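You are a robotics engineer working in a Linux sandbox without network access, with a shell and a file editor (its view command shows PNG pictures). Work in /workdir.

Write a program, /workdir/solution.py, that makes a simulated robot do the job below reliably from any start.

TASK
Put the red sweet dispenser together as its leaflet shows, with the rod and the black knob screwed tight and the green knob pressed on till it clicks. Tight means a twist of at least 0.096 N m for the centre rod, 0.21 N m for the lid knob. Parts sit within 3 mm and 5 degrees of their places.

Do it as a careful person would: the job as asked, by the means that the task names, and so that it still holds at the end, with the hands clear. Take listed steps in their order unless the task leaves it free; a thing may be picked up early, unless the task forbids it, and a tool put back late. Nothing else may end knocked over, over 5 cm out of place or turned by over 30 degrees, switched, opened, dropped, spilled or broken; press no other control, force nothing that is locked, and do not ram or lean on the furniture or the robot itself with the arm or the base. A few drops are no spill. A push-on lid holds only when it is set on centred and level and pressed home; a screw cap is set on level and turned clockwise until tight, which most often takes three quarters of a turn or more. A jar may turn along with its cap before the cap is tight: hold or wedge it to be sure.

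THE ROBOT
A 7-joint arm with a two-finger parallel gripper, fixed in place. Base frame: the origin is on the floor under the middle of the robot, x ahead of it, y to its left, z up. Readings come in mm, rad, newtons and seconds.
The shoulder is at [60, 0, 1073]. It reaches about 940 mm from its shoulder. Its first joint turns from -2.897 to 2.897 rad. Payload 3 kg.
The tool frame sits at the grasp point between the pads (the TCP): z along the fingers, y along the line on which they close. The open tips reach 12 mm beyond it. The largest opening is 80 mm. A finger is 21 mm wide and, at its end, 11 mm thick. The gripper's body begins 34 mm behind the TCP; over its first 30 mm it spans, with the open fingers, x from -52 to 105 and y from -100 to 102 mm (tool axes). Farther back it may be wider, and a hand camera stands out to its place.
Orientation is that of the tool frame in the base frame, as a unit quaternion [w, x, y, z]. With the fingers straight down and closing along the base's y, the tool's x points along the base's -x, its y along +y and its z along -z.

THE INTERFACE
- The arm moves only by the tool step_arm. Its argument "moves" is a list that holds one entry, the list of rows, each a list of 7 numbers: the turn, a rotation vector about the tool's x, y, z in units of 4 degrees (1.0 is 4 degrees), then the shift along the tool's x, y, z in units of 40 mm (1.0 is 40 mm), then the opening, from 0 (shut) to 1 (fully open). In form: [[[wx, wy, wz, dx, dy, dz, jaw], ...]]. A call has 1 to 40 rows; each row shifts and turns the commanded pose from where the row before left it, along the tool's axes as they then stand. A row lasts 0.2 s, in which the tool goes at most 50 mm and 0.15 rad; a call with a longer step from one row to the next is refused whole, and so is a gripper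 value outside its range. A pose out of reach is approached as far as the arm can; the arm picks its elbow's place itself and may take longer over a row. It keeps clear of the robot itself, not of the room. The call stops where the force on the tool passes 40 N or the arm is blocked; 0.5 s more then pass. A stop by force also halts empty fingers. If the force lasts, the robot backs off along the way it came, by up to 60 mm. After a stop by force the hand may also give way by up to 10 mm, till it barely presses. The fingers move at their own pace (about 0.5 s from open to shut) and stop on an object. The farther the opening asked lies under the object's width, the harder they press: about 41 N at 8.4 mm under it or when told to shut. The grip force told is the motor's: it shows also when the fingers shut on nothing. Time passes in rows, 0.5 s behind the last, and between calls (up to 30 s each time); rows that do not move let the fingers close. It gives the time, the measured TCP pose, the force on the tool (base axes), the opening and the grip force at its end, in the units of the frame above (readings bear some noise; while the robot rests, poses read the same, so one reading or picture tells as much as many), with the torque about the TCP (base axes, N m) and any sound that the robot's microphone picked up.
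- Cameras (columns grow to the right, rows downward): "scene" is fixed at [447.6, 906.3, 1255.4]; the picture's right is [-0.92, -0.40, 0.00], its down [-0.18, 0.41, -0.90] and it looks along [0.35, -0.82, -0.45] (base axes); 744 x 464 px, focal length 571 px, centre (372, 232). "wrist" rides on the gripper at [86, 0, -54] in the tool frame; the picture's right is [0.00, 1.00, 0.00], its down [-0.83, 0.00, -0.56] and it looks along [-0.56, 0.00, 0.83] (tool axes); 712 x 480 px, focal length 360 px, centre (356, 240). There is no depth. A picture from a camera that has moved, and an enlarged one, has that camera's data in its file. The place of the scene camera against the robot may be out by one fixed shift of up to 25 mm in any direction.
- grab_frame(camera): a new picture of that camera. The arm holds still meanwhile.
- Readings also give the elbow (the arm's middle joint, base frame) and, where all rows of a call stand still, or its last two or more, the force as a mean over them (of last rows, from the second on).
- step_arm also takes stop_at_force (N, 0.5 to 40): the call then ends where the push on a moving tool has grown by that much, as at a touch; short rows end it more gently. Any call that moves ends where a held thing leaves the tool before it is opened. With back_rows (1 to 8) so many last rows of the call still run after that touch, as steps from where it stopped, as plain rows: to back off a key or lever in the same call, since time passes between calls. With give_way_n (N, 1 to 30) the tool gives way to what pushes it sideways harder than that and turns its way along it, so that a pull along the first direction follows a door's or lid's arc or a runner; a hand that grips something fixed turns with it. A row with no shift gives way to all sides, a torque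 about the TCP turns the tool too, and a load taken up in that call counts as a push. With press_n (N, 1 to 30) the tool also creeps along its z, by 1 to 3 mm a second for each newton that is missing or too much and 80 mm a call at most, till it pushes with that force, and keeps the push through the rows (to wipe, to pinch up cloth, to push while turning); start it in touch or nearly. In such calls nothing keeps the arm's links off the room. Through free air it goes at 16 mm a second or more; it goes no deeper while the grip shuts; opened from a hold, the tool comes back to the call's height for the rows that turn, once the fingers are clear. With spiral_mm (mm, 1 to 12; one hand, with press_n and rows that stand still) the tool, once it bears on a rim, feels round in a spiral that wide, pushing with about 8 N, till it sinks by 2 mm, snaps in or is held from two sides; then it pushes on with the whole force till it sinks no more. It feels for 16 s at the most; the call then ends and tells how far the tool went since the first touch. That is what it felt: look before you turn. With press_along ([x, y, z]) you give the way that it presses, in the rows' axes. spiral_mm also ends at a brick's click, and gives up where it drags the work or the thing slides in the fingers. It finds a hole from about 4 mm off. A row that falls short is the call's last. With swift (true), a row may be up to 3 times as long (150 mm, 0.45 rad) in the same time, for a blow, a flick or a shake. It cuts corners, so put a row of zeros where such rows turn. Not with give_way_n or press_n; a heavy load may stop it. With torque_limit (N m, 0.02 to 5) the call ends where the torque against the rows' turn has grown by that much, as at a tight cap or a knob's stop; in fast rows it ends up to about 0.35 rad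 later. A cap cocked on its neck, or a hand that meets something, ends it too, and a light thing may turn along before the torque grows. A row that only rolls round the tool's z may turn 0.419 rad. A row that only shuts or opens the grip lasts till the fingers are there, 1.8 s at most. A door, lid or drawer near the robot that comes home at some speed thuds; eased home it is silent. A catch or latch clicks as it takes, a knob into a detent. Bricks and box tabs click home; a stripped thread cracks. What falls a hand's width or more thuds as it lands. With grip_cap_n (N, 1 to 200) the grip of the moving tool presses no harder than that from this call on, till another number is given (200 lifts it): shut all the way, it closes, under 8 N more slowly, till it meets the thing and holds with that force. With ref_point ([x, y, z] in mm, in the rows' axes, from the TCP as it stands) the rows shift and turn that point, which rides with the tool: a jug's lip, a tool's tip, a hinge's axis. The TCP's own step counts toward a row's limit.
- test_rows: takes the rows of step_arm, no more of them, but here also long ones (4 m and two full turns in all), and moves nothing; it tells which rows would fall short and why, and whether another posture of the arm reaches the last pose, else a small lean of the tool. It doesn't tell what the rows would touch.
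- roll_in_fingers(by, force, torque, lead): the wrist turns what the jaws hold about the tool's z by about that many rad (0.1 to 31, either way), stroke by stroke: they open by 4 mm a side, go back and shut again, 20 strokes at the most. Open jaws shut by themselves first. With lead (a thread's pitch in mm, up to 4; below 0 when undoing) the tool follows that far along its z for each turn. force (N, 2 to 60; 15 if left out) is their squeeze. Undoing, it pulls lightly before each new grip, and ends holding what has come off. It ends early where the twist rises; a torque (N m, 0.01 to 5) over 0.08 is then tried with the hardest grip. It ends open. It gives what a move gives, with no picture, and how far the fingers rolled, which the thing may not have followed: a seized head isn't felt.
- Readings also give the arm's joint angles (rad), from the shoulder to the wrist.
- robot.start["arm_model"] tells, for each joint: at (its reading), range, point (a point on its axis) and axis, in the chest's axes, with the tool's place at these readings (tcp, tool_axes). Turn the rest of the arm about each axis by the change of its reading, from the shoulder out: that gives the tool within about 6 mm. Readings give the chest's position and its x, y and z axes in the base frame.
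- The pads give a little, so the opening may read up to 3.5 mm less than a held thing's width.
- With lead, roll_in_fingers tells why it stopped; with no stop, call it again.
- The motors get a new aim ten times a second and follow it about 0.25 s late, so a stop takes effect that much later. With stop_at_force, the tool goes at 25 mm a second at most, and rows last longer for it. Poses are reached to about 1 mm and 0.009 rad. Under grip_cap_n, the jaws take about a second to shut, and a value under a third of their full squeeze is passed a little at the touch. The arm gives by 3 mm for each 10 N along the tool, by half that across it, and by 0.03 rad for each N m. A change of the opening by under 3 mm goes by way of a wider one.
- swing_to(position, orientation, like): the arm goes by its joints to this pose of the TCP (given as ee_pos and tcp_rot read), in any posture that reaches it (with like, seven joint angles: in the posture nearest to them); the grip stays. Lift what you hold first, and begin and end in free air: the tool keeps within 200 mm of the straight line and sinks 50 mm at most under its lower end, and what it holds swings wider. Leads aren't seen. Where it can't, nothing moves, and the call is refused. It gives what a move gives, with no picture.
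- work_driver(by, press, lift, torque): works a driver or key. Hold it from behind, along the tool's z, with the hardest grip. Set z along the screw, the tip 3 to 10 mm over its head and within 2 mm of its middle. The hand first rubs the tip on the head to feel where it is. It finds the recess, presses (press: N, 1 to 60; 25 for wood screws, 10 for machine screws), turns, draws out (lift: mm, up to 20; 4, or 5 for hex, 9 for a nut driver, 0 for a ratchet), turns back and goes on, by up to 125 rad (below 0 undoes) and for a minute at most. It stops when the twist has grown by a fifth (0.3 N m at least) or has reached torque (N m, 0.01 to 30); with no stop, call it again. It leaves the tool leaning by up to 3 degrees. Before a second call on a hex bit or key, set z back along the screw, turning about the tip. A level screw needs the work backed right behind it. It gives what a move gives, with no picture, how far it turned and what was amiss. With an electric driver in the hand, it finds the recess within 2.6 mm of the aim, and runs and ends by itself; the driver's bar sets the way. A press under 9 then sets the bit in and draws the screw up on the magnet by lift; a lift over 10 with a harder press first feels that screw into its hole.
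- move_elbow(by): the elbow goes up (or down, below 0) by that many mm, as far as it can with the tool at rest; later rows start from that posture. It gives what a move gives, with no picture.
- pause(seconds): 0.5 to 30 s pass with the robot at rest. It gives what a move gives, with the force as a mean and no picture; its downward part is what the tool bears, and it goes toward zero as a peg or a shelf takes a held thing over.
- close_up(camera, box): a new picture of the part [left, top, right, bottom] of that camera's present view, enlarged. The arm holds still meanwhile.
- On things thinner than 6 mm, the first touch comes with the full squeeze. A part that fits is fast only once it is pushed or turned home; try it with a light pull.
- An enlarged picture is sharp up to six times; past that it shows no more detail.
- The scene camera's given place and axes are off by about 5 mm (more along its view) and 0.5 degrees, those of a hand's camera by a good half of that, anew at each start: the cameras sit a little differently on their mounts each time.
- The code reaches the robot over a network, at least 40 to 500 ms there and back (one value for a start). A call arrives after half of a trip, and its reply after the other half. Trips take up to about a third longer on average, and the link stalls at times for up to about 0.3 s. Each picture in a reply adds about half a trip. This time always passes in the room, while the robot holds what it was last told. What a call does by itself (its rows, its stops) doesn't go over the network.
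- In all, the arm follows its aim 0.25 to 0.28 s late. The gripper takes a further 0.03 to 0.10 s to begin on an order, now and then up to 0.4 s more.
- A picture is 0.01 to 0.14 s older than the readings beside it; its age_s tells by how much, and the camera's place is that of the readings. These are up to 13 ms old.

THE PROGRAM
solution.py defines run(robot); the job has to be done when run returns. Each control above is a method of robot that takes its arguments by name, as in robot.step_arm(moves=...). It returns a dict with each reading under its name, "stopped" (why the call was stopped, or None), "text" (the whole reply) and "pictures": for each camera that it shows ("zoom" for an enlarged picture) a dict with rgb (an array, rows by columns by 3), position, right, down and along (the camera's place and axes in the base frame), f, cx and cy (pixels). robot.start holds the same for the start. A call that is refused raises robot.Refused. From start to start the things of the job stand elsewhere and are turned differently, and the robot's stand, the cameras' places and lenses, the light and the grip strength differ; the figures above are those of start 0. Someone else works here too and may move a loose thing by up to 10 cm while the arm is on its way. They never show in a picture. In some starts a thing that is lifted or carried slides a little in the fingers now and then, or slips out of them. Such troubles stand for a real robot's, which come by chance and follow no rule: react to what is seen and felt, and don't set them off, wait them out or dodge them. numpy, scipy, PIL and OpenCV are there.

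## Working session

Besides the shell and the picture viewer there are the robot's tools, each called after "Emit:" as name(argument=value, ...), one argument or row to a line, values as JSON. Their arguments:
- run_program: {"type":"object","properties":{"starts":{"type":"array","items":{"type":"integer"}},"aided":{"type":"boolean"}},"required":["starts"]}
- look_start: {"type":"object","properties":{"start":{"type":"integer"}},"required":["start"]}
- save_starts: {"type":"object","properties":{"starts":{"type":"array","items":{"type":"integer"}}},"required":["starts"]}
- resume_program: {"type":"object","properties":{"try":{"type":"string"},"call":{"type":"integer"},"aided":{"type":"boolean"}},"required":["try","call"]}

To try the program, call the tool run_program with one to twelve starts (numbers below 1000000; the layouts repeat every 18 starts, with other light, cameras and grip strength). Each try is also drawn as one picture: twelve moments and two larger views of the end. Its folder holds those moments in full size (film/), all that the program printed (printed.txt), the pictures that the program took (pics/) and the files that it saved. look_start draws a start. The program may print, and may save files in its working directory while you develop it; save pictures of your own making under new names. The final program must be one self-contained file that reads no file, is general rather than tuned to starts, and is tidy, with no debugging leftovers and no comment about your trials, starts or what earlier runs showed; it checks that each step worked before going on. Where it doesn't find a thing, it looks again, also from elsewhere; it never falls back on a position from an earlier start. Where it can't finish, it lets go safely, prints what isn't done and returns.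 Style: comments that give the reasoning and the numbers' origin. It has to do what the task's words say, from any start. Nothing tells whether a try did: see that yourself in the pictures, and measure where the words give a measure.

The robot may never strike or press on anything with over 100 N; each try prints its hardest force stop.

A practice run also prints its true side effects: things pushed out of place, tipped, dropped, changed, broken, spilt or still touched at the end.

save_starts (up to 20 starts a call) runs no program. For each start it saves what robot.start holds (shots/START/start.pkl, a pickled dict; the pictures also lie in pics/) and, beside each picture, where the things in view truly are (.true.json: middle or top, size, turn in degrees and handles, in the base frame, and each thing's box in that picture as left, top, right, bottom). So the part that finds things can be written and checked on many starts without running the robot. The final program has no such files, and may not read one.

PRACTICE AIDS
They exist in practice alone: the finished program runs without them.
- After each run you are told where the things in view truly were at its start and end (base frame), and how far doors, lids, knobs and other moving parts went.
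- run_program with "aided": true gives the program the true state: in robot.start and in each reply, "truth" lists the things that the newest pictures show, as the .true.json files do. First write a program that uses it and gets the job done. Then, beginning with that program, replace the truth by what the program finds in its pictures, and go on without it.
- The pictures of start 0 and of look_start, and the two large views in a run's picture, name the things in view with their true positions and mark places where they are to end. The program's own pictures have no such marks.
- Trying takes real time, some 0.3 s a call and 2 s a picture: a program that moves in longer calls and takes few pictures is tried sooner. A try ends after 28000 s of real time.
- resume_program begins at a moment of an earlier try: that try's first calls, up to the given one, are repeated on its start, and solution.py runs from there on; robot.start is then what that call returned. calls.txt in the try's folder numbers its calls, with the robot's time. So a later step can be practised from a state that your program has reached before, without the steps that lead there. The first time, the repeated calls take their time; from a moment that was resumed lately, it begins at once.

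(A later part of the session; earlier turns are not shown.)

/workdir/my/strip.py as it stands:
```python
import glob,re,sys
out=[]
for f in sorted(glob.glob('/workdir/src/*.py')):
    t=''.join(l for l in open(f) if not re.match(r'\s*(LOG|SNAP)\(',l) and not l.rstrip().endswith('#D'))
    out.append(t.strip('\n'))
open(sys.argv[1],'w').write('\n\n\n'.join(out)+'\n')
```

```bash
cd /workdir; cat src/f_job.py | sed -n 400,740p
```

```text
            LOG("  centred", self.foot())

    def lower(self, part, height, step, force):
        """Lowers the foot to this height, or till it bears on something; returns its height."""
        goal = shift(z=height - self.foot()[2]) @ self.arm.aim
        self.move(part, [goal], step, stop_at_force=force)
        LOG("  lowered", self.foot(), self.arm.force, bool(self.arm.reply["stopped"]))
        return self.foot()[2]

    def press(self, part, force, rows, **options):
        """Pushes straight down, however the hand leans; returns the foot's height."""
        self.move(part, [self.arm.aim], rest=rows, press_n=force,
                  press_along=(-self.arm.aim[2, :3]).tolist(), **options)
        LOG("  press", force, options, self.foot(), self.arm.force, self.arm.reply["moment"], self.arm.reply["stopped"], EXTRA(self.arm.reply))
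        return self.foot()[2]

    def ease(self, part):
        """Takes the push off."""
        self.move(part, [shift(z=GIVE * max(self.arm.force[2], 0)) @ self.arm.aim], 1)

    def find_snag(self, part):
        """Lifts the part off what it bears on; returns the level direction from its axis to that.

        The place follows from how the force and the torque on the tool change.
        """
        arm = self.arm
        self.press(part, 3.5, 6)
        tool, foot = arm.pose[:3, 3], carry(arm.pose, self.load[1][:3, 3])
        force, moment = arm.force, np.array(arm.reply["moment"])
        self.move(part, [shift(z=4) @ arm.aim], 2, rest=3)
        force, moment = force - arm.force, 1000 * (moment - arm.reply["moment"])
        snag = tool + np.cross(force, moment) / max(force @ force, 1)
        snag += force * (foot - snag)[2] / max(force[2], 1)
        LOG("  snag", force, (self.site[:3, :3].T @ (snag - foot)).round(), self.foot())
        return unit((self.site[:3, :3].T @ (snag - foot))[:2])

    def is_down(self, part):
        return self.foot()[2] < part.seat[2, 3] + 1.8

    def slide_on(self, part):
        """For the parts that chamfers guide over the post or the rod."""
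        depth = part.seat[2, 3]
        self.centre(part, part.seat[:2, 3])
        self.lower(part, depth - 2, 1.5, 5)
        for options in ({}, {}, {"spiral_mm": 3}):
            if part.shape is GUARD and self.foot()[2] < depth + 5:
                self.clear_keys(part)
            if not self.is_down(part):
                self.press(part, 8, 12, **options)
        return self.is_down(part)

    def clear_keys(self, part):
        """Turns the guard off a key that it rests on.

        The two keys are 3 mm high and leave it 4 degrees of play each way.
        """
        for _ in range(4):
            if not self.is_down(part):
                side = np.sign(self.find_snag(part)[1])
                axis = shift(*carry(self.arm.pose, self.load[1][:3, 3]))
                turned = axis @ turn(z=side * 4 * DEG) @ inverse(axis) @ self.arm.aim
                self.move(part, [turned], 2, 0.02)
                self.lower(part, part.seat[2, 3] - 2, 0.8, 4)

    def sink_drum(self, part):
        """Its recess has half a mm of play and no chamfer: a ring of places is tried round it.

        Once it is well inside, it settles level by itself when it is let go.
        """
        depth = part.seat[2, 3]
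        ring = [0.9 * np.array([np.cos(a), np.sin(a)]) for a in np.arange(5) * 144 * DEG]
        for place in [(0, 0)] + ring:
            self.centre(part, place)
            if self.lower(part, depth - 2, 0.6, 3) < depth + 4:
                if not self.is_down(part):
                    self.press(part, 6, 8)
                return True
        return False

    def stand_cup(self, part):
        """The chute overhangs its place by 1.5 mm, so it goes down that far in front."""
        place, depth = part.seat[:2, 3], part.seat[2, 3]
        self.centre(part, place - (1.5, 0))
        if self.lower(part, depth + 1, 1, 4) < depth + 3:
            back = shift(*self.site[:3, :2] @ (place - self.foot()[:2]))
            self.move(part, [back @ self.arm.aim], 1, stop_at_force=3)
            self.lower(part, depth - 2, 0.6, 3)
        return self.is_down(part)

    def snap_on(self, part):
        """Presses till the click and no harder, since a hard push also pries it sideways."""
        arm = self.arm
        arm.heard = ""
        self.centre(part, part.seat[:2, 3])
        self.lower(part, part.seat[2, 3] - 3, 0.8, 5)
        for force, options in [(8, {}), (12, {"spiral_mm": 3}), (20, {})]:
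            if "snap" not in arm.heard:
                self.press(part, force, 8, **options)
        return "snap" in arm.heard.split("pop")[-1]

    def start_thread(self, part, stroke):
        """Turns the part onto its stud in one stroke, then tries it with a light pull."""
        arm = self.arm
        self.centre(part, part.seat[:2, 3])
        self.lower(part, part.thread - 4, 0.8, 4)
        if self.press(part, 4, 6) > part.thread + 2.5:      # it stands on the stud's end
            if self.press(part, 5, 8, spiral_mm=3) > part.thread + 2.5:
                return False
        axis = shift(*carry(arm.pose, self.load[1][:3, 3]))
        stroke = min(stroke, ROLL_LIMITS[1] - 0.3 - arm.reply["joint angles"][6])
        turned = [axis @ shift(z=-PITCH * a / 2 / np.pi) @ turn(z=-a) @ inverse(axis) @ arm.aim
                  for a in np.linspace(0, stroke, 38)[1:]]
        self.move(part, turned, turn_step=0.145, press_n=4, press_along=(-arm.aim[2, :3]).tolist())
        LOG("  stroke", stroke, self.foot(), arm.force, arm.reply["stopped"], arm.reply["moment"])
        self.ease(part)
        start = arm.aim
        fast = not self.move(part, [shift(z=5) @ start], 0.4, stop_at_force=3)
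        LOG("  pull", self.foot(), arm.force, fast)
        if fast:
            self.move(part, [start], 1)
        return fast

    def tighten(self, part):
        """Rolls the started part in the upright hand till the twist is reached."""
        arm = self.arm
        axis = carry(inverse(self.site) @ arm.pose, self.load[1][:3, 3])
        arm.grip(part.width + 12)
        self.places[part.shape], self.load = self.site @ shift(*axis), None
        arm.follow([self.site @ shift(*axis + (part.floor + 13) * UP)
                    @ hand(heading(inverse(self.site) @ arm.aim @ DOWN))], 2)
        for _ in range(6):
            arm.take(arm.robot.roll_in_fingers(by=31, force=15, torque=part.torque, lead=PITCH))
            arm.jaw = arm.width / 80
            LOG("  roll", show(inverse(self.site) @ arm.pose @ DOWN), arm.reply["stopped"], EXTRA(arm.reply), arm.reply["time"])
            if "rose to the torque" in (arm.reply["stopped"] or ""):
                return
            if arm.width < part.width / 2:
                raise Setback("it fell off its thread")
        raise Setback("it doesn't get tight")

    def insert(self, part):
        """Puts the held part in, lifting it off and looking anew where it doesn't go."""
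        way_in = {DRUM: self.sink_drum, GREEN_KNOB: self.snap_on, CUP: self.stand_cup}
        for attempt in range(3):
            if attempt:
                self.check_load(part)
                self.recover_dispenser()
            stroke = self.bring(part)
            if part.torque:
                if self.start_thread(part, stroke):
                    return self.tighten(part)
            elif way_in.get(part.shape, self.slide_on)(part):
                return self.ease(part)
            LOG("  AGAIN")
            if not self.lift(part, part.entry + 10 - self.foot()[2]):   # it has caught after all
                return self.tighten(part) if part.torque else None
        raise Setback("it doesn't go in")

    def is_seated(self, part):
        """Looks, if need be from other sides, whether the part sits in its place.

        2.5 mm and 4.5 degrees are what the task allows, less the pictures' own error.
        """
        shape = part.shape
        self.places[shape] = self.site @ part.seat
        views = [self.arm.look()]
        for attempt in range(2):
            if attempt:
                self.recover_dispenser()
                views.append(self.look_at(shape, self.site @ part.seat, views, margin=60))
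            else:
                self.track_dispenser(views)
            seat, hiders = self.site @ part.seat, self.hiders(shape)
            SNAP(self, "seated", part, views, seat)
            pose = fit(shape, seat, views, spread(shape, FREE / 2), hiders,
                       (3, 2, 1.5, 1, 0.8, 0.6))
            score = match(shape, pose, views, slack=0.7, hiders=hiders)[0]
            LOG("seated", part.name, round(score, 2), show(inverse(seat) @ pose), TRUE(part, pose), self.arm.reply["time"])
            rise = (carry(pose, shape.hull) - carry(seat, shape.hull))[:, 2]
            if (score > part.sure + 0.1 and apart(pose, seat) < 2.5 and abs(rise).max() < 3
                    and length(rotvec(inverse(seat) @ pose)) < 4.5 * DEG):
                del self.places[shape]
                return True
        return False

    # ---- the steps

    def free_hand(self, part):
        """Brings the hand back to free air, empty."""
        arm = self.arm
        if self.load and self.holds(part):
            return self.set_down(part)
        if self.load:       # what slipped out is sought below the hand: in its seat or on the table
            pose, seat = arm.pose @ self.load[1], self.site @ part.seat
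            if length((pose - seat)[:2, 3]) > 15:
                seat = nearest_rest(part.shape, pose, self.site[2, 3])
            self.places[part.shape], self.load = seat, None
        if self.room() < 10:
            self.release(part)

    def drag(self, part, tool, move):
        """Draws the part over the table, which holds it less firmly than the fingertips do."""
        arm, shape = self.arm, part.shape
        touch = inverse(self.places[shape]) @ tool
        self.missed.append(tool)
        self.go(raised(tool, HOVER))
        pose = self.last_look(part)
        arm.grip(0)
        if (arm.follow([raised(pose @ touch, 6)], 4, stop_at_force=4)
                and not arm.follow([raised(pose @ touch, -5)], 1, stop_at_force=2)):
            LOG("  touched", show(arm.pose @ inverse(pose @ touch))[:3], arm.force)
            arm.follow([shift(*move) @ arm.aim], 3, press_n=5,
                       press_along=(-arm.aim[2, :3]).tolist())
            LOG("  dragged", (arm.pose - pose @ touch)[:3, 3], arm.force, arm.reply["stopped"])
            self.places[shape] = shift(*move) @ pose
        arm.follow([raised(arm.aim, HOVER)], 5, stop_at_force=8)

    def move_aside(self, part):
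        """Stands the part upright on a free spot, or at least brings it nearer to that."""
        pose = self.places[part.shape]
        cost, tool = self.choose_grip(part, pose, self.best_parking)
        # Any grip on a part that lies costs more, for the hand's lean and for the second grip.
        if cost < CRAMPED + 4 * tilt(pose) + 6 * (tilt(pose) > 1):
            self.take_hold(part, tool)
        else:
            room, tool, opening = self.cramped_grip(part, pose)
            if room < 2 and (drag := self.choose_drag(part, pose)):
                self.drag(part, *drag)
                raise Setback("it was hemmed in")
            if room < -1:
                raise Setback("no grip suits it")
            self.take_hold(part, tool, opening)
        if not self.lift(part, 40):
            self.release(part)
            raise Setback("it doesn't come up")
        self.set_down(part)
        self.moved.append(part)

    def put_in(self, part):
        """Fits one part. If it leans, lies or is hard to get at, it is stood elsewhere first."""
        pose, cost, tool = self.locate(part), np.inf, None
        if tilt(pose) < 6 * DEG:
            cost, tool = self.choose_grip(part, pose, self.best_seating)
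        if tool is None or cost > CRAMPED + 1 + 2 * self.moved.count(part):
            self.move_aside(part)
            raise Setback("it can't be gripped as its seat needs")
        self.take_hold(part, tool)
        if self.lift(part, 40):
            self.insert(part)
        elif part.torque and length(self.foot()[:2]) < 3:       # it is on its thread already
            self.tighten(part)
        self.release(part)
        if not self.is_seated(part):
            raise Setback("it isn't in its place")
        self.fitted.append(part)

    def shut_in(self, part):
        """Whether the dispenser, once it is tall, may keep the hand from the part."""
        if part.shape not in self.places:
            return True
        before = PARTS[:PARTS.index(part)]
        then = Job(self.arm)
        then.fitted = before
        then.places = {shape: pose for shape, pose in self.places.items()
                       if all(shape is not p.shape for p in before)}
        pose = self.places[part.shape]
        # Its radius, 59 mm, the reach of the forearm's plate, 135 mm, and some air come to 220 mm.
        return (apart(pose, self.site) < 220
                and then.choose_grip(part, pose, then.best_parking)[0] > CRAMPED)

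    def fetch_out(self, part):
        self.locate(part)
        if self.shut_in(part):
            self.move_aside(part)

    def persist(self, step, part, attempts):
        """Does the step; after a setback it frees the hand and begins anew from what it sees."""
        for _ in range(attempts):
            try:
                if self.load:
                    self.free_hand(part)
                return step(part)
            except Setback as setback:
                LOG("SETBACK", part.name, setback, self.arm.width, show(inverse(self.site) @ self.arm.pose)[:3], self.arm.reply["time"])
                print(f"Setback with the {part.name}: {setback}.")
                with suppress(Setback):
                    self.free_hand(part)
        raise Setback(f"{attempts} setbacks with the {part.name}")

    def look_round(self):
        """Finds the dispenser, the furniture and the loose things, if need be all over again."""
        for _ in range(3):
            try:
                first = self.find_dispenser()
                self.find_furniture([first])
                self.measure_dispenser()
                views = [first] + self.survey()
                self.find_furniture(views)
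                LOG("furniture", show(inverse(self.site) @ self.places[TABLE]), LEAFLET in self.places and show(inverse(self.site) @ self.places[LEAFLET]))
                return self.note_all(views)
            except Setback as setback:
                LOG("SETBACK looking round", setback)
                trouble, self.arm.error[:] = setback, 0
                self.withdraw()
        raise trouble

    def work(self):
        """The whole job, in the leaflet's order."""
        self.look_round()
        for k, part in enumerate(PARTS):
            if part.shape is ROD:       # from here on the dispenser is tall
                for later in filter(self.shut_in, PARTS[k + 1:]):
                    # Should this fail, the part gets another chance in its turn.
                    with suppress(Setback):
                        self.persist(self.fetch_out, later, 3)
            self.persist(self.put_in, part, 10)

    def withdraw(self):
        """Ends with the hand empty and well clear."""
        for part in PARTS:
            if self.load and self.load[0] is part.shape:
                # With no place for it, it is let down onto whatever is below.
                self.arm.follow([shift(z=-300) @ self.arm.aim], 4, stop_at_force=3)
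                self.release(part)
        if BASE in self.places:
            with suppress(Setback):
                self.go(overview(bearing(self.site[:3, 3])))


def run(robot):
    job = Job(Arm(robot))
    try:
        job.work()
        print("The dispenser is put together.")
    except (Setback, robot.Refused) as trouble:
        print(f"Not done: {', '.join(p.name for p in PARTS if p not in job.fitted)} ({trouble}).")
    job.withdraw()
```

```bash
cd /workdir; cat my/x_fall.py; ls runs/051_start138 runs/051_start138/film; grep -n "" runs/051_start138/log.txt | sed -n '/STAGE drop \[ 8.04/,$p' | cut -c1-220 | head -70
```

```text
def _practice(robot):
    J = Job(Arm(robot)); arm = J.arm; J.look_round(); P = {p.name: p for p in PARTS}
    for p in PARTS[:1]: J.persist(J.put_in, p, 10)
    rng = np.random.default_rng(int(abs(J.site[0, 3] * 100)))
    part = P["rod"]
    def up(part):
        pose = J.locate(part)
        if tilt(pose) > 0.1:
            LOG("STAGE at", carry(inverse(J.site) @ pose, [(0, 0, 0), 2 * ROD.middle]).round().tolist())
            J.move_aside(part); raise Setback("was lying")
    def fall(part):
        pose = J.locate(part)
        cost, tool = J.choose_grip(part, pose, J.best_seating)
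        if tool is None: J.move_aside(part); raise Setback("no grip")
        J.take_hold(part, tool); J.lift(part, 40)
        grip = inverse(J.load[1])
        for _ in range(200):    # stand it leaning, so that it topples alongside the dispenser
            s = rng.choice([-1, 1]); side = rng.random() < 0.7
            a = (0 if s > 0 else np.pi) + rng.normal() * 0.25
            mid = np.array([rng.uniform(-30, 15), -rng.uniform(130, 140) if side else rng.uniform(80, 90), 0])
            foot = mid - 62 * np.array([np.cos(a), np.sin(a), 0])
            stand = J.site @ shift(*foot + 4 * UP) @ turn(z=a) @ turn(y=0.25)
            tools = [stand @ sp @ grip for sp in spins(20)]
            cost = J.awkwardness(tools, 40, J.things(), (0, HOVER), 5)
            if np.isfinite(cost.min()) and J.gap(carry(stand, ROD.hull), TABLE).min() > 6: break
        else: raise Setback("no drop place")
        J.go(shift(z=30) @ tools[cost.argmin()]); J.move(part, [tools[cost.argmin()]], 4, stop_at_force=4)
        LOG("STAGE drop", mid, a); arm.grip(45); J.load = None
        J.places[ROD] = nearest_rest(ROD, J.site @ shift(*mid) @ turn(z=a) @ rests(ROD)[1], J.site[2, 3])
        arm.follow([raised(arm.aim, HOVER)], 5, stop_at_force=8); J.missed = []
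    try:
        for _ in range(2):
            J.persist(fall, part, 4); J.persist(up, part, 8); LOG("STAGE done", arm.reply["time"])
    except Setback as e: print("FAILED", e)
    J.withdraw()
def run(robot):
    _practice(_Spy(robot))
runs/051_start138:
calls.txt
film
film.png
log.txt
pics
printed.txt
snaps.pkl
solution.py

runs/051_start138/film:
00_0s.png
01_29s.png
02_55s.png
03_105s.png
04_135s.png
05_173s.png
06_240s.png
07_299s.png
08_374s.png
09_476s.png
10_622s.png
11_779s.png
65:STAGE drop [ 8.04 89.09  0.  ] -0.27696423086675254
66:  likeliest rod [(0.76, [-34.0, 97.0, 9.0], 90), (0.76, [-34.0, 98.0, 9.0], 90), (0.49, [160.0, 134.0, 0.0], 0)]
67:inspect rod 0.45 0.77 [-32.87  97.63   9.  ] 90 true[ 0.6 -0.  -0.1] tilt 90
68:STAGE at [[-33.0, 98.0, 9.0], [84.0, 48.0, 9.0]]
69:grip rod best_parking inf False
70:cramped rod -19.0 [ 145.34 -135.      0.      2.08    0.      0.  ] [ 69.46 665.14 754.88 161.93  35.56  44.36]
71:drag rod 24.7 (array([ 72.37, 634.19, 773.65,  47.63,  40.  ,   0.  ]), array([ 64.33, -27.6 ,   0.  ]))
72:last look 0.79 [ 0.    0.31 -0.  ] true[ 0.7 -0.2 -0.1] tilt 90
73:  touched [ 0.02  0.41 -1.15] [-0.4  0.3  0.3]
74:  dragged [64.25 27.07 -0.84] [-2.3  1.4  4.3] None
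75:SETBACK rod it was hemmed in 0.3 [37.8  66.56 36.72] 424.6
76:  likeliest rod [(0.73, [33.0, -55.0, 0.0], 0), (0.7, [19.0, 74.0, 9.0], 90), (0.69, [19.0, 74.0, 9.0], 90)]
77:inspect rod 0.44 0.39 [ 30.39 -90.68  20.74] 31 true[-51.6 100.6 -66.7] tilt 90
78:  likeliest rod [(0.46, [35.0, 58.0, 0.0], 0), (0.42, [-6.0, -131.0, 0.0], 0), (0.41, [13.0, -116.0, 0.0], 0)]
79:inspect rod 0.3 0.49 [56.17 63.86  2.5 ] 15 true[ 33.8  16.9 -55.2] tilt 90
80:STAGE at [[56.0, 64.0, 3.0], [25.0, 55.0, 125.0]]
81:grip rod best_parking inf False
82:cramped rod 2.5 [ 87.57 -28.32   0.     4.09   0.     4.38] [ 67.37 673.7  845.01  17.73  14.86  -6.78]
83:last look 0.17 [0.38 5.69 0.  ] true[ 33.3  11.  -55.2] tilt 90
84:SETBACK rod it isn't where it was 79.8 [ 30.    63.53 154.9 ] 517.0
85:  likeliest rod [(0.66, [18.0, 74.0, 9.0], 90), (0.64, [19.0, 76.0, 9.0], 90), (0.64, [19.0, 76.0, 9.0], 90)]
86:inspect rod 0.41 0.77 [18.89 76.02  9.  ] 90 true[ 0.2  0.7 -0.1] tilt 90
87:STAGE at [[19.0, 76.0, 9.0], [132.0, 18.0, 9.0]]
88:grip rod best_parking inf False
89:cramped rod -6.1 [18.77 53.48  0.    0.3   0.    8.72] [ 64.39 718.04 756.76 -33.03  34.29  22.92]
90:drag rod 8.7 (array([ 68.67, 671.23, 773.65,  51.33,  40.  ,   0.  ]), array([-8.91,  4.54,  0.  ]))
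91:last look 0.83 [ 0.  -0.2 -0. ] true[ 0.5  0.9 -0.1] tilt 90
92:  touched [ 1.81 -2.14  0.37] [ 0.8 -0.1  0.9]
93:  dragged [-7.98 -3.31 -1.22] [1.1 1.1 5.5] None
94:SETBACK rod it was hemmed in 0.0 [15.18 76.19 79.43] 576.5
95:  likeliest rod [(0.7, [17.0, 74.0, 9.0], 90), (0.7, [17.0, 74.0, 9.0], 90), (0.46, [42.0, 66.0, 9.0], 90)]
96:inspect rod 0.56 0.78 [18.69 78.1   9.  ] 90 true[ 0.8  0.6 -0.1] tilt 90
97:STAGE at [[19.0, 78.0, 9.0], [132.0, 20.0, 9.0]]
98:grip rod best_parking inf False
99:cramped rod -7.6 [16.37 53.72  0.   -0.86  0.    9.  ] [ 64.5  718.23 756.95 -35.12  34.59  20.02]
100:drag rod 14.7 (array([ 68.84, 671.86, 773.65,  51.16,  40.  ,   0.  ]), array([17.77, -9.17,  0.  ]))
101:last look 0.85 [ 0.   -0.28 -0.  ] true[ 1.1  0.9 -0.1] tilt 90
102:  touched [ 0.   -0.29 -0.79] [-0.2  0.   0.7]
103:  dragged [18.84  6.4  -1.02] [-1.2  0.4  4.7] None
104:SETBACK rod it was hemmed in 0.1 [42.43 64.23 79.14] 645.5
105:  likeliest rod [(0.53, [64.0, 46.0, 0.0], 0), (0.53, [118.0, 18.0, 0.0], 0), (0.47, [157.0, -9.0, 0.0], 0)]
106:inspect rod 0.76 0.76 [32.83 71.6   9.  ] 90 true[-0.1 -0.1 -0.1] tilt 90
107:STAGE at [[33.0, 72.0, 9.0], [145.0, 12.0, 9.0]]
108:grip rod best_parking inf False
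109:cramped rod -4.2 [16.96 58.57  0.   -4.58  0.    2.33] [ 63.94 723.27 756.71 -36.76  29.92  19.67]
110:drag rod 0.0 None
111:SETBACK rod no grip suits it 79.8 [ 35.27 107.17 170.83] 662.5
112:  likeliest rod [(0.5, [88.0, 63.0, 0.0], 0), (0.42, [76.0, 30.0, 0.0], 0), (0.41, [85.0, 21.0, 0.0], 0)]
113:inspect rod 0.77 0.74 [33.1  71.33  9.  ] 90 true[-0.4 -0.1 -0.1] tilt 90
114:STAGE at [[33.0, 71.0, 9.0], [145.0, 12.0, 9.0]]
115:grip rod best_parking inf False
116:cramped rod -4.4 [17.73 57.76  0.   -3.65  0.    1.16] [ 63.99 722.86 756.69 -36.04  30.54  20.7 ]
117:drag rod 0.0 None
118:SETBACK rod no grip suits it 79.8 [ 88.49  40.03 191.52] 691.8
119:  likeliest rod [(0.43, [157.0, -25.0, 0.0], 0), (0.42, [156.0, -25.0, 0.0], 0), (0.38, [139.0, 42.0, 0.0], 0)]
120:inspect rod 0.69 0.72 [32.84 71.54  9.  ] 90 true[-0.1 -0.1 -0.1] tilt 90
121:STAGE at [[33.0, 72.0, 9.0], [145.0, 12.0, 9.0]]
122:grip rod best_parking inf False
123:cramped rod -4.5 [17.73 57.76  0.   -3.65  0.    1.16] [ 64.02 722.66 756.69 -36.09  30.54  20.7 ]
124:drag rod 0.0 None
125:SETBACK rod no grip suits it 79.8 [ 35.3  106.93 170.24] 720.6
126:  likeliest rod [(0.51, [88.0, 63.0, 0.0], 0), (0.44, [103.0, -96.0, 0.0], 0), (0.43, [83.0, 21.0, 0.0], 0)]
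127:inspect rod 0.76 0.75 [33.01 71.16  9.  ] 90 true[-0.5 -0.1 -0.1] tilt 90
128:STAGE at [[33.0, 71.0, 9.0], [145.0, 12.0, 9.0]]
129:grip rod best_parking inf False
130:cramped rod -4.4 [17.99 57.76  0.   -0.27  0.    0.74] [ 64.07 723.26 756.67 -35.87  30.49  21.  ]
131:drag rod 0.0 None
132:SETBACK rod no grip suits it 79.8 [ 88.71  40.33 191.81] 752.5
```

View /workdir/runs/051_start138/film/11_779s.png

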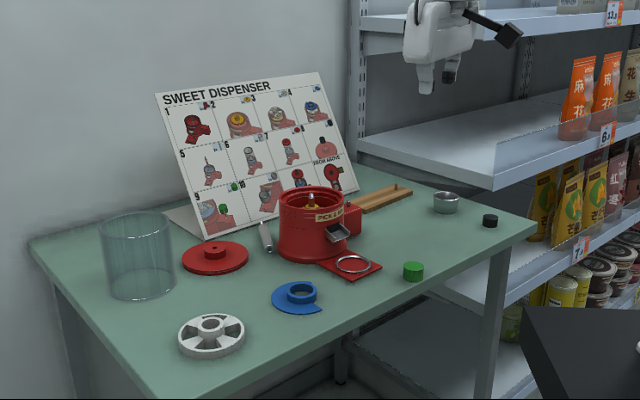

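```bash
cd /workdir; rm -rf my/src_052; cp -r src my/src_052; python3 my/strip.py my/final_052.py; awk 'length>100' my/final_052.py; grep -n "LOG\|SNAP\|TRUE\|truth\|open(" my/final_052.py; python3 my/astdiff.py my/final_045.py my/final_052.py; wc my/final_052.py; sed -n 1,440p my/final_052.py
```

```text
['Scene.reddest', 'Scene.find_dispenser', 'Scene.measure_dispenser', 'Scene.is_possible', 'Job.free_spots', 'Job.grip_at', 'Job.cramped_grip', 'Job.move_aside', 'Scene.gap', 'fingertip', 'Job.choose_drag', 'Job.drag']
unused ['(UPPER_ARM, FOREARM, WRIST_OFFSET, HAND_LENGTH)', 'run']
unused local distance beyond
unused local distance z
unused local distance radius
unused local stacked lifted
unused local lifted z
unused local finger_boxes opening
unused local finger_boxes sections
unused local finger_boxes side
unused local edge_maps strength
unused local edge_maps angle
unused local edge_maps disc
unused local misses moved
unused local misses offset
unused local follow step
unused local follow turn_step
unused local skin step
unused local clearance gaps
unused local hops steps
unused local hops k
unused local ways_between rise
unused local ways_between step
unused local things but
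unused local gap points
unused local vantages distances
unused local effort here
unused local look_at points
unused local reddest column
unused local find_dispenser red
unused local candidates middle
unused local any_attitude middle
unused local any_attitude own
unused local search_dispenser ground
unused local best_parking leaning
unused local best_parking lying
unused local best_parking yaw
unused local best_parking lean
unused local cramped_grip random
unused local cramped_grip rated
unused local cramped_grip sizes
unused local cramped_grip scale
unused local choose_drag across
unused local start_thread axis
unused attrs []
  2203  13838 108545 my/final_052.py
"""Puts the sweet dispenser together in the order of its leaflet.

Each thing has a small model of its edges and its bulk. The edges are fitted to
the hand camera's pictures: on the table, in the fingers and in the finished
place. The bulk is what the hand is planned around. Lengths are in mm, angles
in rad unless named otherwise, and poses are 4 x 4 matrices in the base frame.
"""
import itertools
from contextlib import suppress
from functools import cache

import cv2
import numpy as np
from scipy.optimize import least_squares
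from scipy.spatial.transform import Rotation

DEG = np.pi / 180
UP = np.array([0.0, 0.0, 1.0])


class Setback(Exception):
    """A step didn't work; it is tried again from what is seen then."""


# ---------------------------------------------------------------- poses

def frame(position=(0, 0, 0), rotation=np.eye(3)):
    pose = np.eye(4)
    pose[:3, :3], pose[:3, 3] = rotation, position
    return pose


def shift(x=0.0, y=0.0, z=0.0):
    return frame((x, y, z))


def turn(x=0.0, y=0.0, z=0.0):
    return frame(rotation=cv2.Rodrigues(np.array([x, y, z], float))[0])


def inverse(pose):
    return frame(-pose[:3, :3].T @ pose[:3, 3], pose[:3, :3].T)


def carry(pose, points):
    return np.asarray(points, float) @ pose[:3, :3].T + pose[:3, 3]


def nudge(six):
    return shift(*six[:3]) @ turn(*six[3:])


def rotvec(pose):
    return Rotation.from_matrix(pose[:3, :3]).as_rotvec()


def length(vectors):
    return np.linalg.norm(vectors, axis=-1)


def unit(vectors):
    return vectors / (length(vectors)[..., None] + 1e-12)


def wrap(angle):
    return (angle + np.pi) % (2 * np.pi) - np.pi


def heading(pose):
    return np.arctan2(pose[1, 0], pose[0, 0])


def tilt(pose):
    return np.arccos(np.clip(pose[2, 2], -1, 1))


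def apart(a, b):
    return length(a[:3, 3] - b[:3, 3])


def swing(a, b):
    """The shortest turn that takes direction a to direction b."""
    axis = np.cross(a, b)
    return turn(*unit(axis) * np.arctan2(length(axis), np.dot(a, b)))


DOWN = turn(y=np.pi)    # fingers down, camera on the robot's side


def hand(yaw, lean=0.0):
    """A downward tool; with lean its fingers point away from the camera's side."""
    return turn(z=yaw) @ DOWN @ turn(y=-lean)


# ---------------------------------------------------------------- shapes

def arc(radius, z, x=0.0, y=0.0, span=(0, 360)):
    """Points and tangents of a level circle, or of a part of it."""
    count = max(48, int(radius * (span[1] - span[0]) * DEG / 1.5))
    a = np.linspace(*span, count, endpoint=False) * DEG
    return (np.c_[x + radius * np.cos(a), y + radius * np.sin(a), np.full(count, z)],
            np.c_[-np.sin(a), np.cos(a), np.zeros(count)])


def line(a, b, step=1.5):
    a, b = np.array(a, float), np.array(b, float)
    count = max(2, int(length(b - a) / step))
    along = (np.arange(count) + 0.5) / count
    return a + along[:, None] * (b - a), np.tile(unit(b - a), (count, 1))


def spoke(degrees, r0, r1, z):
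    c, s = np.cos(degrees * DEG), np.sin(degrees * DEG)
    return line((r0 * c, r0 * s, z), (r1 * c, r1 * s, z))


def outline(*corners):
    return [line(a, b) for a, b in zip(corners, corners[1:] + corners[:1])]


class Shape:
    """A thing in its own frame, whose origin is the middle of its foot.

    edges: its sharp edges. tubes: round solids (inner radius, outer radius,
    bottom, top). boxes: solids (low corner, high corner). walls: round sides
    whose outline shows (radius, bottom, radius, top). core: points inside it,
    which show its colour from any side. opaque: the tubes that can't be seen
    through, where those aren't all.
    """

    def __init__(self, edges=(), tubes=(), boxes=(), walls=(), colour=None, core=(),
                 opaque=None):
        self.points = np.vstack([np.zeros((0, 3))] + [e[0] for e in edges])
        self.tangents = np.vstack([np.zeros((0, 3))] + [e[1] for e in edges])
        self.tubes, self.boxes, self.walls = tubes, np.array(boxes, float), walls
        self.colour, self.opaque = colour, opaque or tubes
        self.core = np.vstack([np.zeros((0, 3))] + [e[0][::4] for e in core])
        rings = [arc(outer, z)[0] for _, outer, *ends in tubes for z in np.linspace(*ends, 3)]
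        self.hull = np.vstack([points[::4] for points in [self.points] + rings])
        self.middle = np.array([0, 0, self.hull[:, 2].max(initial=0) / 2])
        self.radius = length(self.hull - self.middle).max(initial=0)
        # The slant at which it tips over. What is over half as high as wide can rest on its side.
        self.tipping = np.arctan2(self.hull[:, 0].max(initial=0), self.middle[2])
        self.tall = bool(self.tipping < 63 * DEG)

    def edges(self, eye, most):
        """Of about `most` points on edges and side outlines, those that can be seen from eye."""
        points, tangents = [self.points], [self.tangents]
        for r0, z0, r1, z1 in self.walls:
            away = length(eye[:2])
            if away > 1.2 * max(r0, r1):
                for side in (-1, 1):
                    a = np.arctan2(eye[1], eye[0]) + side * np.arccos(r1 / away)
                    c, s = np.cos(a), np.sin(a)
                    # Long straight lines are common in a room, so they get no more say than a rim.
                    step = max(1.5, (z1 - z0) / 24)
                    p, t = line((r0 * c, r0 * s, z0), (r1 * c, r1 * s, z1), step)
                    points.append(p)
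                    tangents.append(t)
        every = 1 + sum(map(len, points)) // most
        points, tangents = np.vstack(points)[::every], np.vstack(tangents)[::every]
        seen = ~self.hides(points, eye)
        return points[seen], tangents[seen]

    def hides(self, points, eye, skin=0.4):
        """Which points have this solid between them and eye."""
        hidden = np.zeros(len(points), bool)
        ray = eye - points
        ray[abs(ray) < 1e-9] = 1e-9

        def slab(axis, low, high):
            t = (np.array([[low + skin], [high - skin]]) - points[:, axis]) / ray[:, axis]
            return t.min(0), t.max(0)

        def barrel(radius):
            a, b = (ray[:, :2] ** 2).sum(1), (ray[:, :2] * points[:, :2]).sum(1)
            root = np.sqrt(np.maximum(b * b - a * ((points[:, :2] ** 2).sum(1) - radius ** 2), 0))
            return (-b - root) / a, (-b + root) / a

        def common(*spans):
            return (np.max([s[0] for s in spans], 0).clip(0),
                    np.min([s[1] for s in spans], 0).clip(max=1))

        for inner, outer, bottom, top in self.opaque:
            enter, leave = common(slab(2, bottom, top), barrel(outer - skin))
            bore = barrel(inner + skin)
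            hidden |= (enter < leave) & ~((inner > 0) & (bore[0] <= enter) & (leave <= bore[1]))
        for low, high in self.boxes:
            enter, leave = common(*(slab(k, low[k], high[k]) for k in range(3)))
            hidden |= enter < leave
        return hidden

    def distance(self, points):
        """How far each point is from the solid (below 0 inside it)."""
        def beyond(*excess):
            return (np.sqrt(sum(np.maximum(e, 0) ** 2 for e in excess))
                    + np.minimum(np.maximum.reduce(excess), 0))

        x, y, z = np.moveaxis(points, -1, 0)
        radius = np.hypot(x, y)
        found = [beyond(np.maximum(inner - radius, radius - outer) if inner else radius - outer,
                        np.maximum(bottom - z, z - top))
                 for inner, outer, bottom, top in self.tubes]
        found += [beyond(*(np.maximum(a - v, v - b) for a, v, b in zip(low, (x, y, z), high)))
                  for low, high in self.boxes]
        return np.minimum.reduce(found)


def stacked(layers):
    """One shape for (shape, height) pairs on a common axis; only the lowest has boxes."""
    def lifted(tubes, z):
        return [(inner, outer, bottom + z, top + z) for inner, outer, bottom, top in tubes]

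    return Shape(edges=[(shape.points + z * UP, shape.tangents) for shape, z in layers],
                 tubes=[t for shape, z in layers for t in lifted(shape.tubes, z)],
                 opaque=[t for shape, z in layers for t in lifted(shape.opaque, z)],
                 walls=[(r0, z0 + z, r1, z1 + z) for shape, z in layers
                        for r0, z0, r1, z1 in shape.walls],
                 boxes=layers[0][0].boxes)


# All sizes below are the things' own, measured in enlarged pictures from several sides.
# The dispenser's frame has x away from the chute and the side box towards -y.
# Boxes reach down into the table, so that nothing can seem to fit under them.
STUD_TOP = 110.5
PIN = (0.0, -93.8)
TRAY_RING = (-109.0, 0.0)
BASE = Shape(
    edges=[arc(58.8, 102.7), arc(56.5, 103.4), arc(54.5, 101.3), arc(48.8, 94.5),
           arc(3, STUD_TOP), arc(3.75, 70.6, *PIN),
           arc(27.5, 12.4, *TRAY_RING), arc(30.6, 12.3, *TRAY_RING),
           line((-144, -34, 6), (-144, 34, 6)),
           *(line((-143, y, 6), (-70, y, 6)) for y in (-35, 35)),
           spoke(155, 23, 41, 65.6), spoke(205, 23, 41, 65.6)],
    tubes=[(0, 65.7, 0, 11), (0, 58.8, 0, 65.6), (48.8, 58.8, 65, 94.5), (54.5, 58.8, 94, 101.6),
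           (56, 58.8, 101, 103), (0, 5.5, 65, 102), (0, 3.3, 102, STUD_TOP)],
    boxes=[((-19, -112, -20), (19, -55, 60)), ((-144, -35, -20), (-55, 35, 6)),
           ((-83, -19, 44), (-55, 19, 60)), ((-2.5, -96, 60), (2.5, -91, 71))],
    colour="red",
    core=[arc(50, 100), arc(52, 20), arc(35, 50), arc(15, 3, *TRAY_RING), arc(10, 30, 0, -98),
          arc(12, 50, 0, -75), arc(10, 10, 0, -98)])

# The table top, and in its frame the shelving at its right edge and the wall behind.
TABLE_FRONT = Shape(edges=[line((-300, -413, 0), (-300, 413, 0))])
TABLE_SIDES = Shape(edges=[line((-300, y, 0), (300, y, 0)) for y in (-413, 413)])
TABLE = Shape(boxes=[((-300, -413, -40), (300, 413, 0))])
SHELVING = Shape(boxes=[((-177, -900, 28), (320, -421, 65)), ((-179, -900, 28), (-167, -421, 143)),
                        ((-119, -900, 348), (320, -421, 465)), ((305, -900, 0), (500, 900, 900))])

# The leaflet is an A3 card that leans back from its lower edge; its stand fills the room behind.
LEAFLET_LEAN = 30 * DEG
LEAFLET = Shape(edges=outline((0, -210, 0), (0, 210, 0), (0, 210, 297), (0, -210, 297)),
                boxes=[((0, -210, 0), (100, 210, 297))])
BOARD = Shape(edges=outline((-85, -30, 12), (85, -30, 12), (85, 30, 12), (-85, 30, 12)),
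              boxes=[((-85, -30, -20), (85, 30, 12))], colour="wood",
              core=[line((-78, y, 9), (78, y, 9)) for y in (-20, 20)])

# The parts' edges are rounded off, so they show about 1 mm inside the parts' full heights.
GEAR = Shape(edges=[arc(12, 18.7), arc(5.9, 19.3), arc(12, 4.3), arc(37.8, 3.8)],
             tubes=[(6, 37.5, 0, 3.8), (6, 12, 0, 19)], walls=[(12, 4.5, 12, 18.7)],
             colour="yellow", core=[arc(30, 3), arc(18, 3)])
WHEEL = Shape(edges=[arc(18, 24.9), arc(12.5, 25.4), arc(44.8, 12.9), arc(44.8, 0.3)],
              tubes=[(12.5, 44.8, 0.3, 13), (12.5, 18, 0.3, 25)], walls=[(17.9, 14, 17.9, 24.9)],
              colour="white", core=[arc(43, 12), arc(15.2, 24)])
# The guard's plate spans 240 degrees; in its place the gap faces +x.
GUARD = Shape(edges=[arc(23.9, 13.5), arc(18.6, 14.2), arc(48.2, 2, span=(60, 300)),
                     spoke(60, 25, 48, 2), spoke(300, 25, 48, 2)],
              tubes=[(18.6, 48, 0, 2.2), (18.6, 24, 0, 13.8)], walls=[(24, 3, 24, 13.5)],
              colour="blue", core=[arc(38, 2, span=(66, 294)), arc(21.3, 13)])
ROD = Shape(edges=[arc(8.9, 98.9), arc(9, 0), arc(3, 126.8)],
            tubes=[(0, 9, 0, 99), (0, 3.9, 99, 126), (0, 3, 99, 127)],
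            walls=[(9, 0, 9, 99), (3.95, 100, 3.95, 126)], core=[line((0, 0, 8), (0, 0, 92))])
# Of the clear drum, mainly a frosted band at each end shows.
DRUM = Shape(edges=[arc(50.65, z) for z in (0.3, 3.3, 106.4, 109.4)]
             + [arc(53.8, z) for z in (-0.5, 3.1, 106, 108.8)],
             tubes=[(50.7, 54, 0, 110)], opaque=[(50.7, 53.8, 0, 3), (50.7, 53.8, 106.3, 109)])
LID = Shape(edges=[arc(19.5, 22.9), arc(4.4, 23.4), arc(58.8, 8.8), arc(58.8, 0.2)],
            tubes=[(0, 58.8, 0, 9), (0, 19.5, 0, 23.1)], walls=[(19.5, 10, 19.5, 22.9)],
            colour="red", core=[arc(50, 8), arc(30, 8)])
BLACK_KNOB = Shape(edges=[arc(15, 18.2), arc(15, 0.5)], tubes=[(0, 15, 0.5, 18.4)],
                   walls=[(14.9, 1, 14.9, 18)], colour="black", core=[arc(10, 15), arc(10, 6)])
GREEN_KNOB = Shape(edges=[arc(17, 22.5), arc(17, 0.6)], tubes=[(0, 17, 0.6, 22.7)],
                   walls=[(16.8, 1, 16.8, 22)], colour="green", core=[arc(12, 19), arc(12, 8)])
CUP = Shape(edges=[arc(27.4, 33.3), arc(25.8, 33.8), arc(24.9, 0)],
            tubes=[(25.5, 26, 0, 33.4), (0, 24.9, 0, 2)], walls=[(25.1, 0, 27.4, 33.3)],
            opaque=[(0, 24.9, 0, 2), (24, 25.2, 0, 14), (25, 26.2, 13, 33)],
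            core=[arc(8, 6), arc(8, 16)])


# ---------------------------------------------------------------- seeing

# The hand camera's place on the tool, from the data sheet; columns: right, down, along.
MOUNT = frame((86.1, 0, -53.7), [[0, -0.8269, -0.5624], [1, 0, 0], [0, -0.5624, 0.8269]])
DIRECTIONS = 8      # edge directions that a search tells apart


def finger_boxes(opening):
    """Pad, slanted stem and root of both fingers, as corner points in the tool frame."""
    sections = [(11, 0, 11), (-8, 0, 14), (-27, 14, 27), (-36, 14, 27)]     # z, inner y, outer y
    return [np.array([(x, side * (opening / 2 + y), z) for z, *ys in pair for y in ys
                      for x in (-10.5, 10.5)])
            for side in (-1, 1) for pair in zip(sections, sections[1:])]


class View:
    """One picture. error is the camera's offset on its mount, shared by all its pictures."""

    def __init__(self, picture, error, opening=None):
        axes = np.array([picture[k] for k in ("right", "down", "along")], float).T
        self.given = frame(picture["position"], Rotation.from_matrix(axes).as_matrix())
        self.error, self.f = error, picture["f"]
        self.centre = np.array([picture["cx"], picture["cy"]]) - 0.5
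        self.image = cv2.GaussianBlur(picture["rgb"].astype(np.float32), (0, 0), 1.0)
        self.tool = self.given @ inverse(MOUNT)
        self.free = np.zeros(self.image.shape[:2], np.uint8)
        self.free[4:-4, 4:-4] = 1
        self.cache = {}
        if opening is not None:
            for corners in finger_boxes(opening):
                # 1 mm more all round covers what the finger's model leaves out.
                corners = corners + np.sign(corners - corners.mean(0))
                hull = cv2.convexHull(self.project(carry(self.tool, corners)).astype(np.int32))
                cv2.fillConvexPoly(self.free, hull, 0)

    @property
    def pose(self):
        return self.given @ nudge(self.error)

    @property
    def eye(self):
        return self.pose[:3, 3]

    def project(self, points, pose=None):
        local = carry(inverse(self.pose if pose is None else pose), points)
        return local[..., :2] / np.maximum(local[..., 2:], 1.0) * self.f + self.centre

    def scale(self, point):
        """Pixels for each mm at this point."""
        return self.f / max(carry(inverse(self.pose), point)[2], 30.0)

    def pixels(self, points, shifts=np.zeros((1, 3))):
        """Flat pixel numbers for each shift and point; those outside land on the masked border."""
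        back = inverse(self.pose)
        x, y, depth = (carry(back, points).T.astype(np.float32)[:, None]
                       + (back[:3, :3] @ shifts.T).astype(np.float32)[..., None])
        scale = np.float32(self.f) / np.maximum(depth, 1)
        rows, columns = self.free.shape
        u, v = ((a * scale + float(c + 0.5)).clip(0, n - 1).astype(np.int32)
                for a, c, n in zip((x, y), self.centre, (columns, rows)))
        return v * columns + u

    def shows(self, points):
        return self.free.take(self.pixels(points)[0]) > 0

    def normals(self, points, tangents):
        along = unit(self.project(points + 0.2 * tangents) - self.project(points))
        return np.c_[along[:, 1], -along[:, 0]]

    def edge_maps(self, slack):
        """For each direction, how clear an edge (0 to 1) lies within slack pixels."""
        if "edges" not in self.cache:
            gx, gy = (cv2.Sobel(self.image, cv2.CV_32F, *d, scale=1 / 8) for d in ((1, 0), (0, 1)))
            xx, yy, xy = (gx * gx).sum(2), (gy * gy).sum(2), (gx * gy).sum(2)
            contrast = np.hypot(xx - yy, 2 * xy) / (self.image.mean(2) + 40) ** 2
            # Grain and soft shadows change by under 1.5 % a pixel, the drum's rim by 4 %.
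            strength = contrast ** 2 / (contrast ** 2 + 0.02 ** 4)
            angle = np.arctan2(2 * xy, xx - yy)
            self.cache["edges"] = [
                (255 * strength * np.cos(angle - 2 * np.pi * k / DIRECTIONS).clip(0) ** 2)
                .astype(np.uint8) for k in range(DIRECTIONS)]
        if slack not in self.cache:
            disc = cv2.getStructuringElement(cv2.MORPH_ELLIPSE, (2 * slack + 1,) * 2)
            maps = [cv2.dilate(m, disc) for m in self.cache["edges"]]
            # Clutter has edges in all directions; a true edge has none across it.
            self.cache[slack] = np.array([cv2.addWeighted(m, 1, maps[k - DIRECTIONS // 2], -0.4, 0)
                                          for k, m in enumerate(maps)])
        return self.cache[slack]

    def colour(self, name):
        """Where the picture has this colour. Ratios of channels outlast changes of light."""
        if name not in self.cache:
            # The bounds lie about halfway between the things' own colours. The pale green
            # table is the measure for lightness and tinge.
            red, green, blue = np.moveaxis(np.log(self.image + 4), 2, 0)
            a, b = red - green, blue - green
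            table = (a < -0.07) & (a > -0.3) & (b - a > -0.06) & (b < 0.1) & (self.free > 0)
            light = green - np.median(green[table] if table.mean() > 0.03 else green)
            tinge = np.median(a[table]) if table.mean() > 0.03 else -0.17
            grey = (abs(a + 0.1) < 0.22) & (abs(b) < 0.25)
            self.cache.update(
                red=(a > 0.42) & (abs(b) < 0.3), yellow=(a > 0) & (a < 0.5) & (b < -0.5),
                wood=(a > 0.08) & (a < 0.42) & (b < -0.18) & (b > -0.7),
                blue=(a < -0.3) & (b > 0.24), green=(a < -0.32) & (b < -0.22),
                white=grey & (light > 0.1), black=grey & (light < -0.33), grey=grey,
                steel=grey & (a > tinge + 0.05))
        return self.cache[name]


def unhidden(points, eye, hiders):
    seen = np.ones(len(points), bool)
    for shape, pose in hiders:
        seen &= ~shape.hides(carry(inverse(pose), points), carry(inverse(pose), eye))
    return seen


def thinned(count, most):
    return np.linspace(0, count - 1, min(count, most)).astype(int)


def visible_edges(shape, pose, view, hiders=(), most=400):
    """Up to `most` edge points (own frame) that face the view, and their normals in it."""
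    points, tangents = shape.edges(carry(inverse(pose), view.eye), 2 * most)
    chosen = thinned(len(points), most)
    chosen = chosen[unhidden(carry(pose, points[chosen]), view.eye, hiders)]
    points, tangents = points[chosen], tangents[chosen]
    return points, view.normals(carry(pose, points), tangents @ pose[:3, :3].T)


def colour_share(shape, pose, views, shifts, hiders=(), most=24):
    """How much of the thing would have its colour at each shift from pose."""
    # Standing, the steel parts mirror what is round them; lying, they mirror the ceiling.
    colour = shape.colour
    if shape in (ROD, CUP) and pose[2, 2] < 0.3:
        colour = "steel" if pose[2, 2] > -0.3 else "grey"
    if not colour:
        return np.ones(len(shifts))
    coloured, sampled = np.zeros(len(shifts)), np.zeros(len(shifts))
    core = carry(pose, shape.core[thinned(len(shape.core), most)])
    for view in views:
        at = view.pixels(core[unhidden(core, view.eye, hiders)], shifts)
        free = view.free.take(at)
        # Close by, the hand's shadow and highlights leave little of a part's lightness.
        vague = colour in ("white", "steel", "black") and view.f / apart(view.pose, pose) > 1.8
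        coloured += (view.colour("grey" if vague else colour).take(at) * free).sum(1)
        sampled += free.sum(1)
    return coloured / np.maximum(sampled, 1)


def match(shape, pose, views, shifts=np.zeros((1, 3)), slack=0.0, hiders=(), most=400, least=0.3):
    """How well (0 to 1) edges and colour agree with the thing at each shift from pose.
```

```bash
cd /workdir; cp my/final_052.py solution.py; python3 -c "import solution"; rm -f log.txt snaps.pkl
```

```text
(no output)
```

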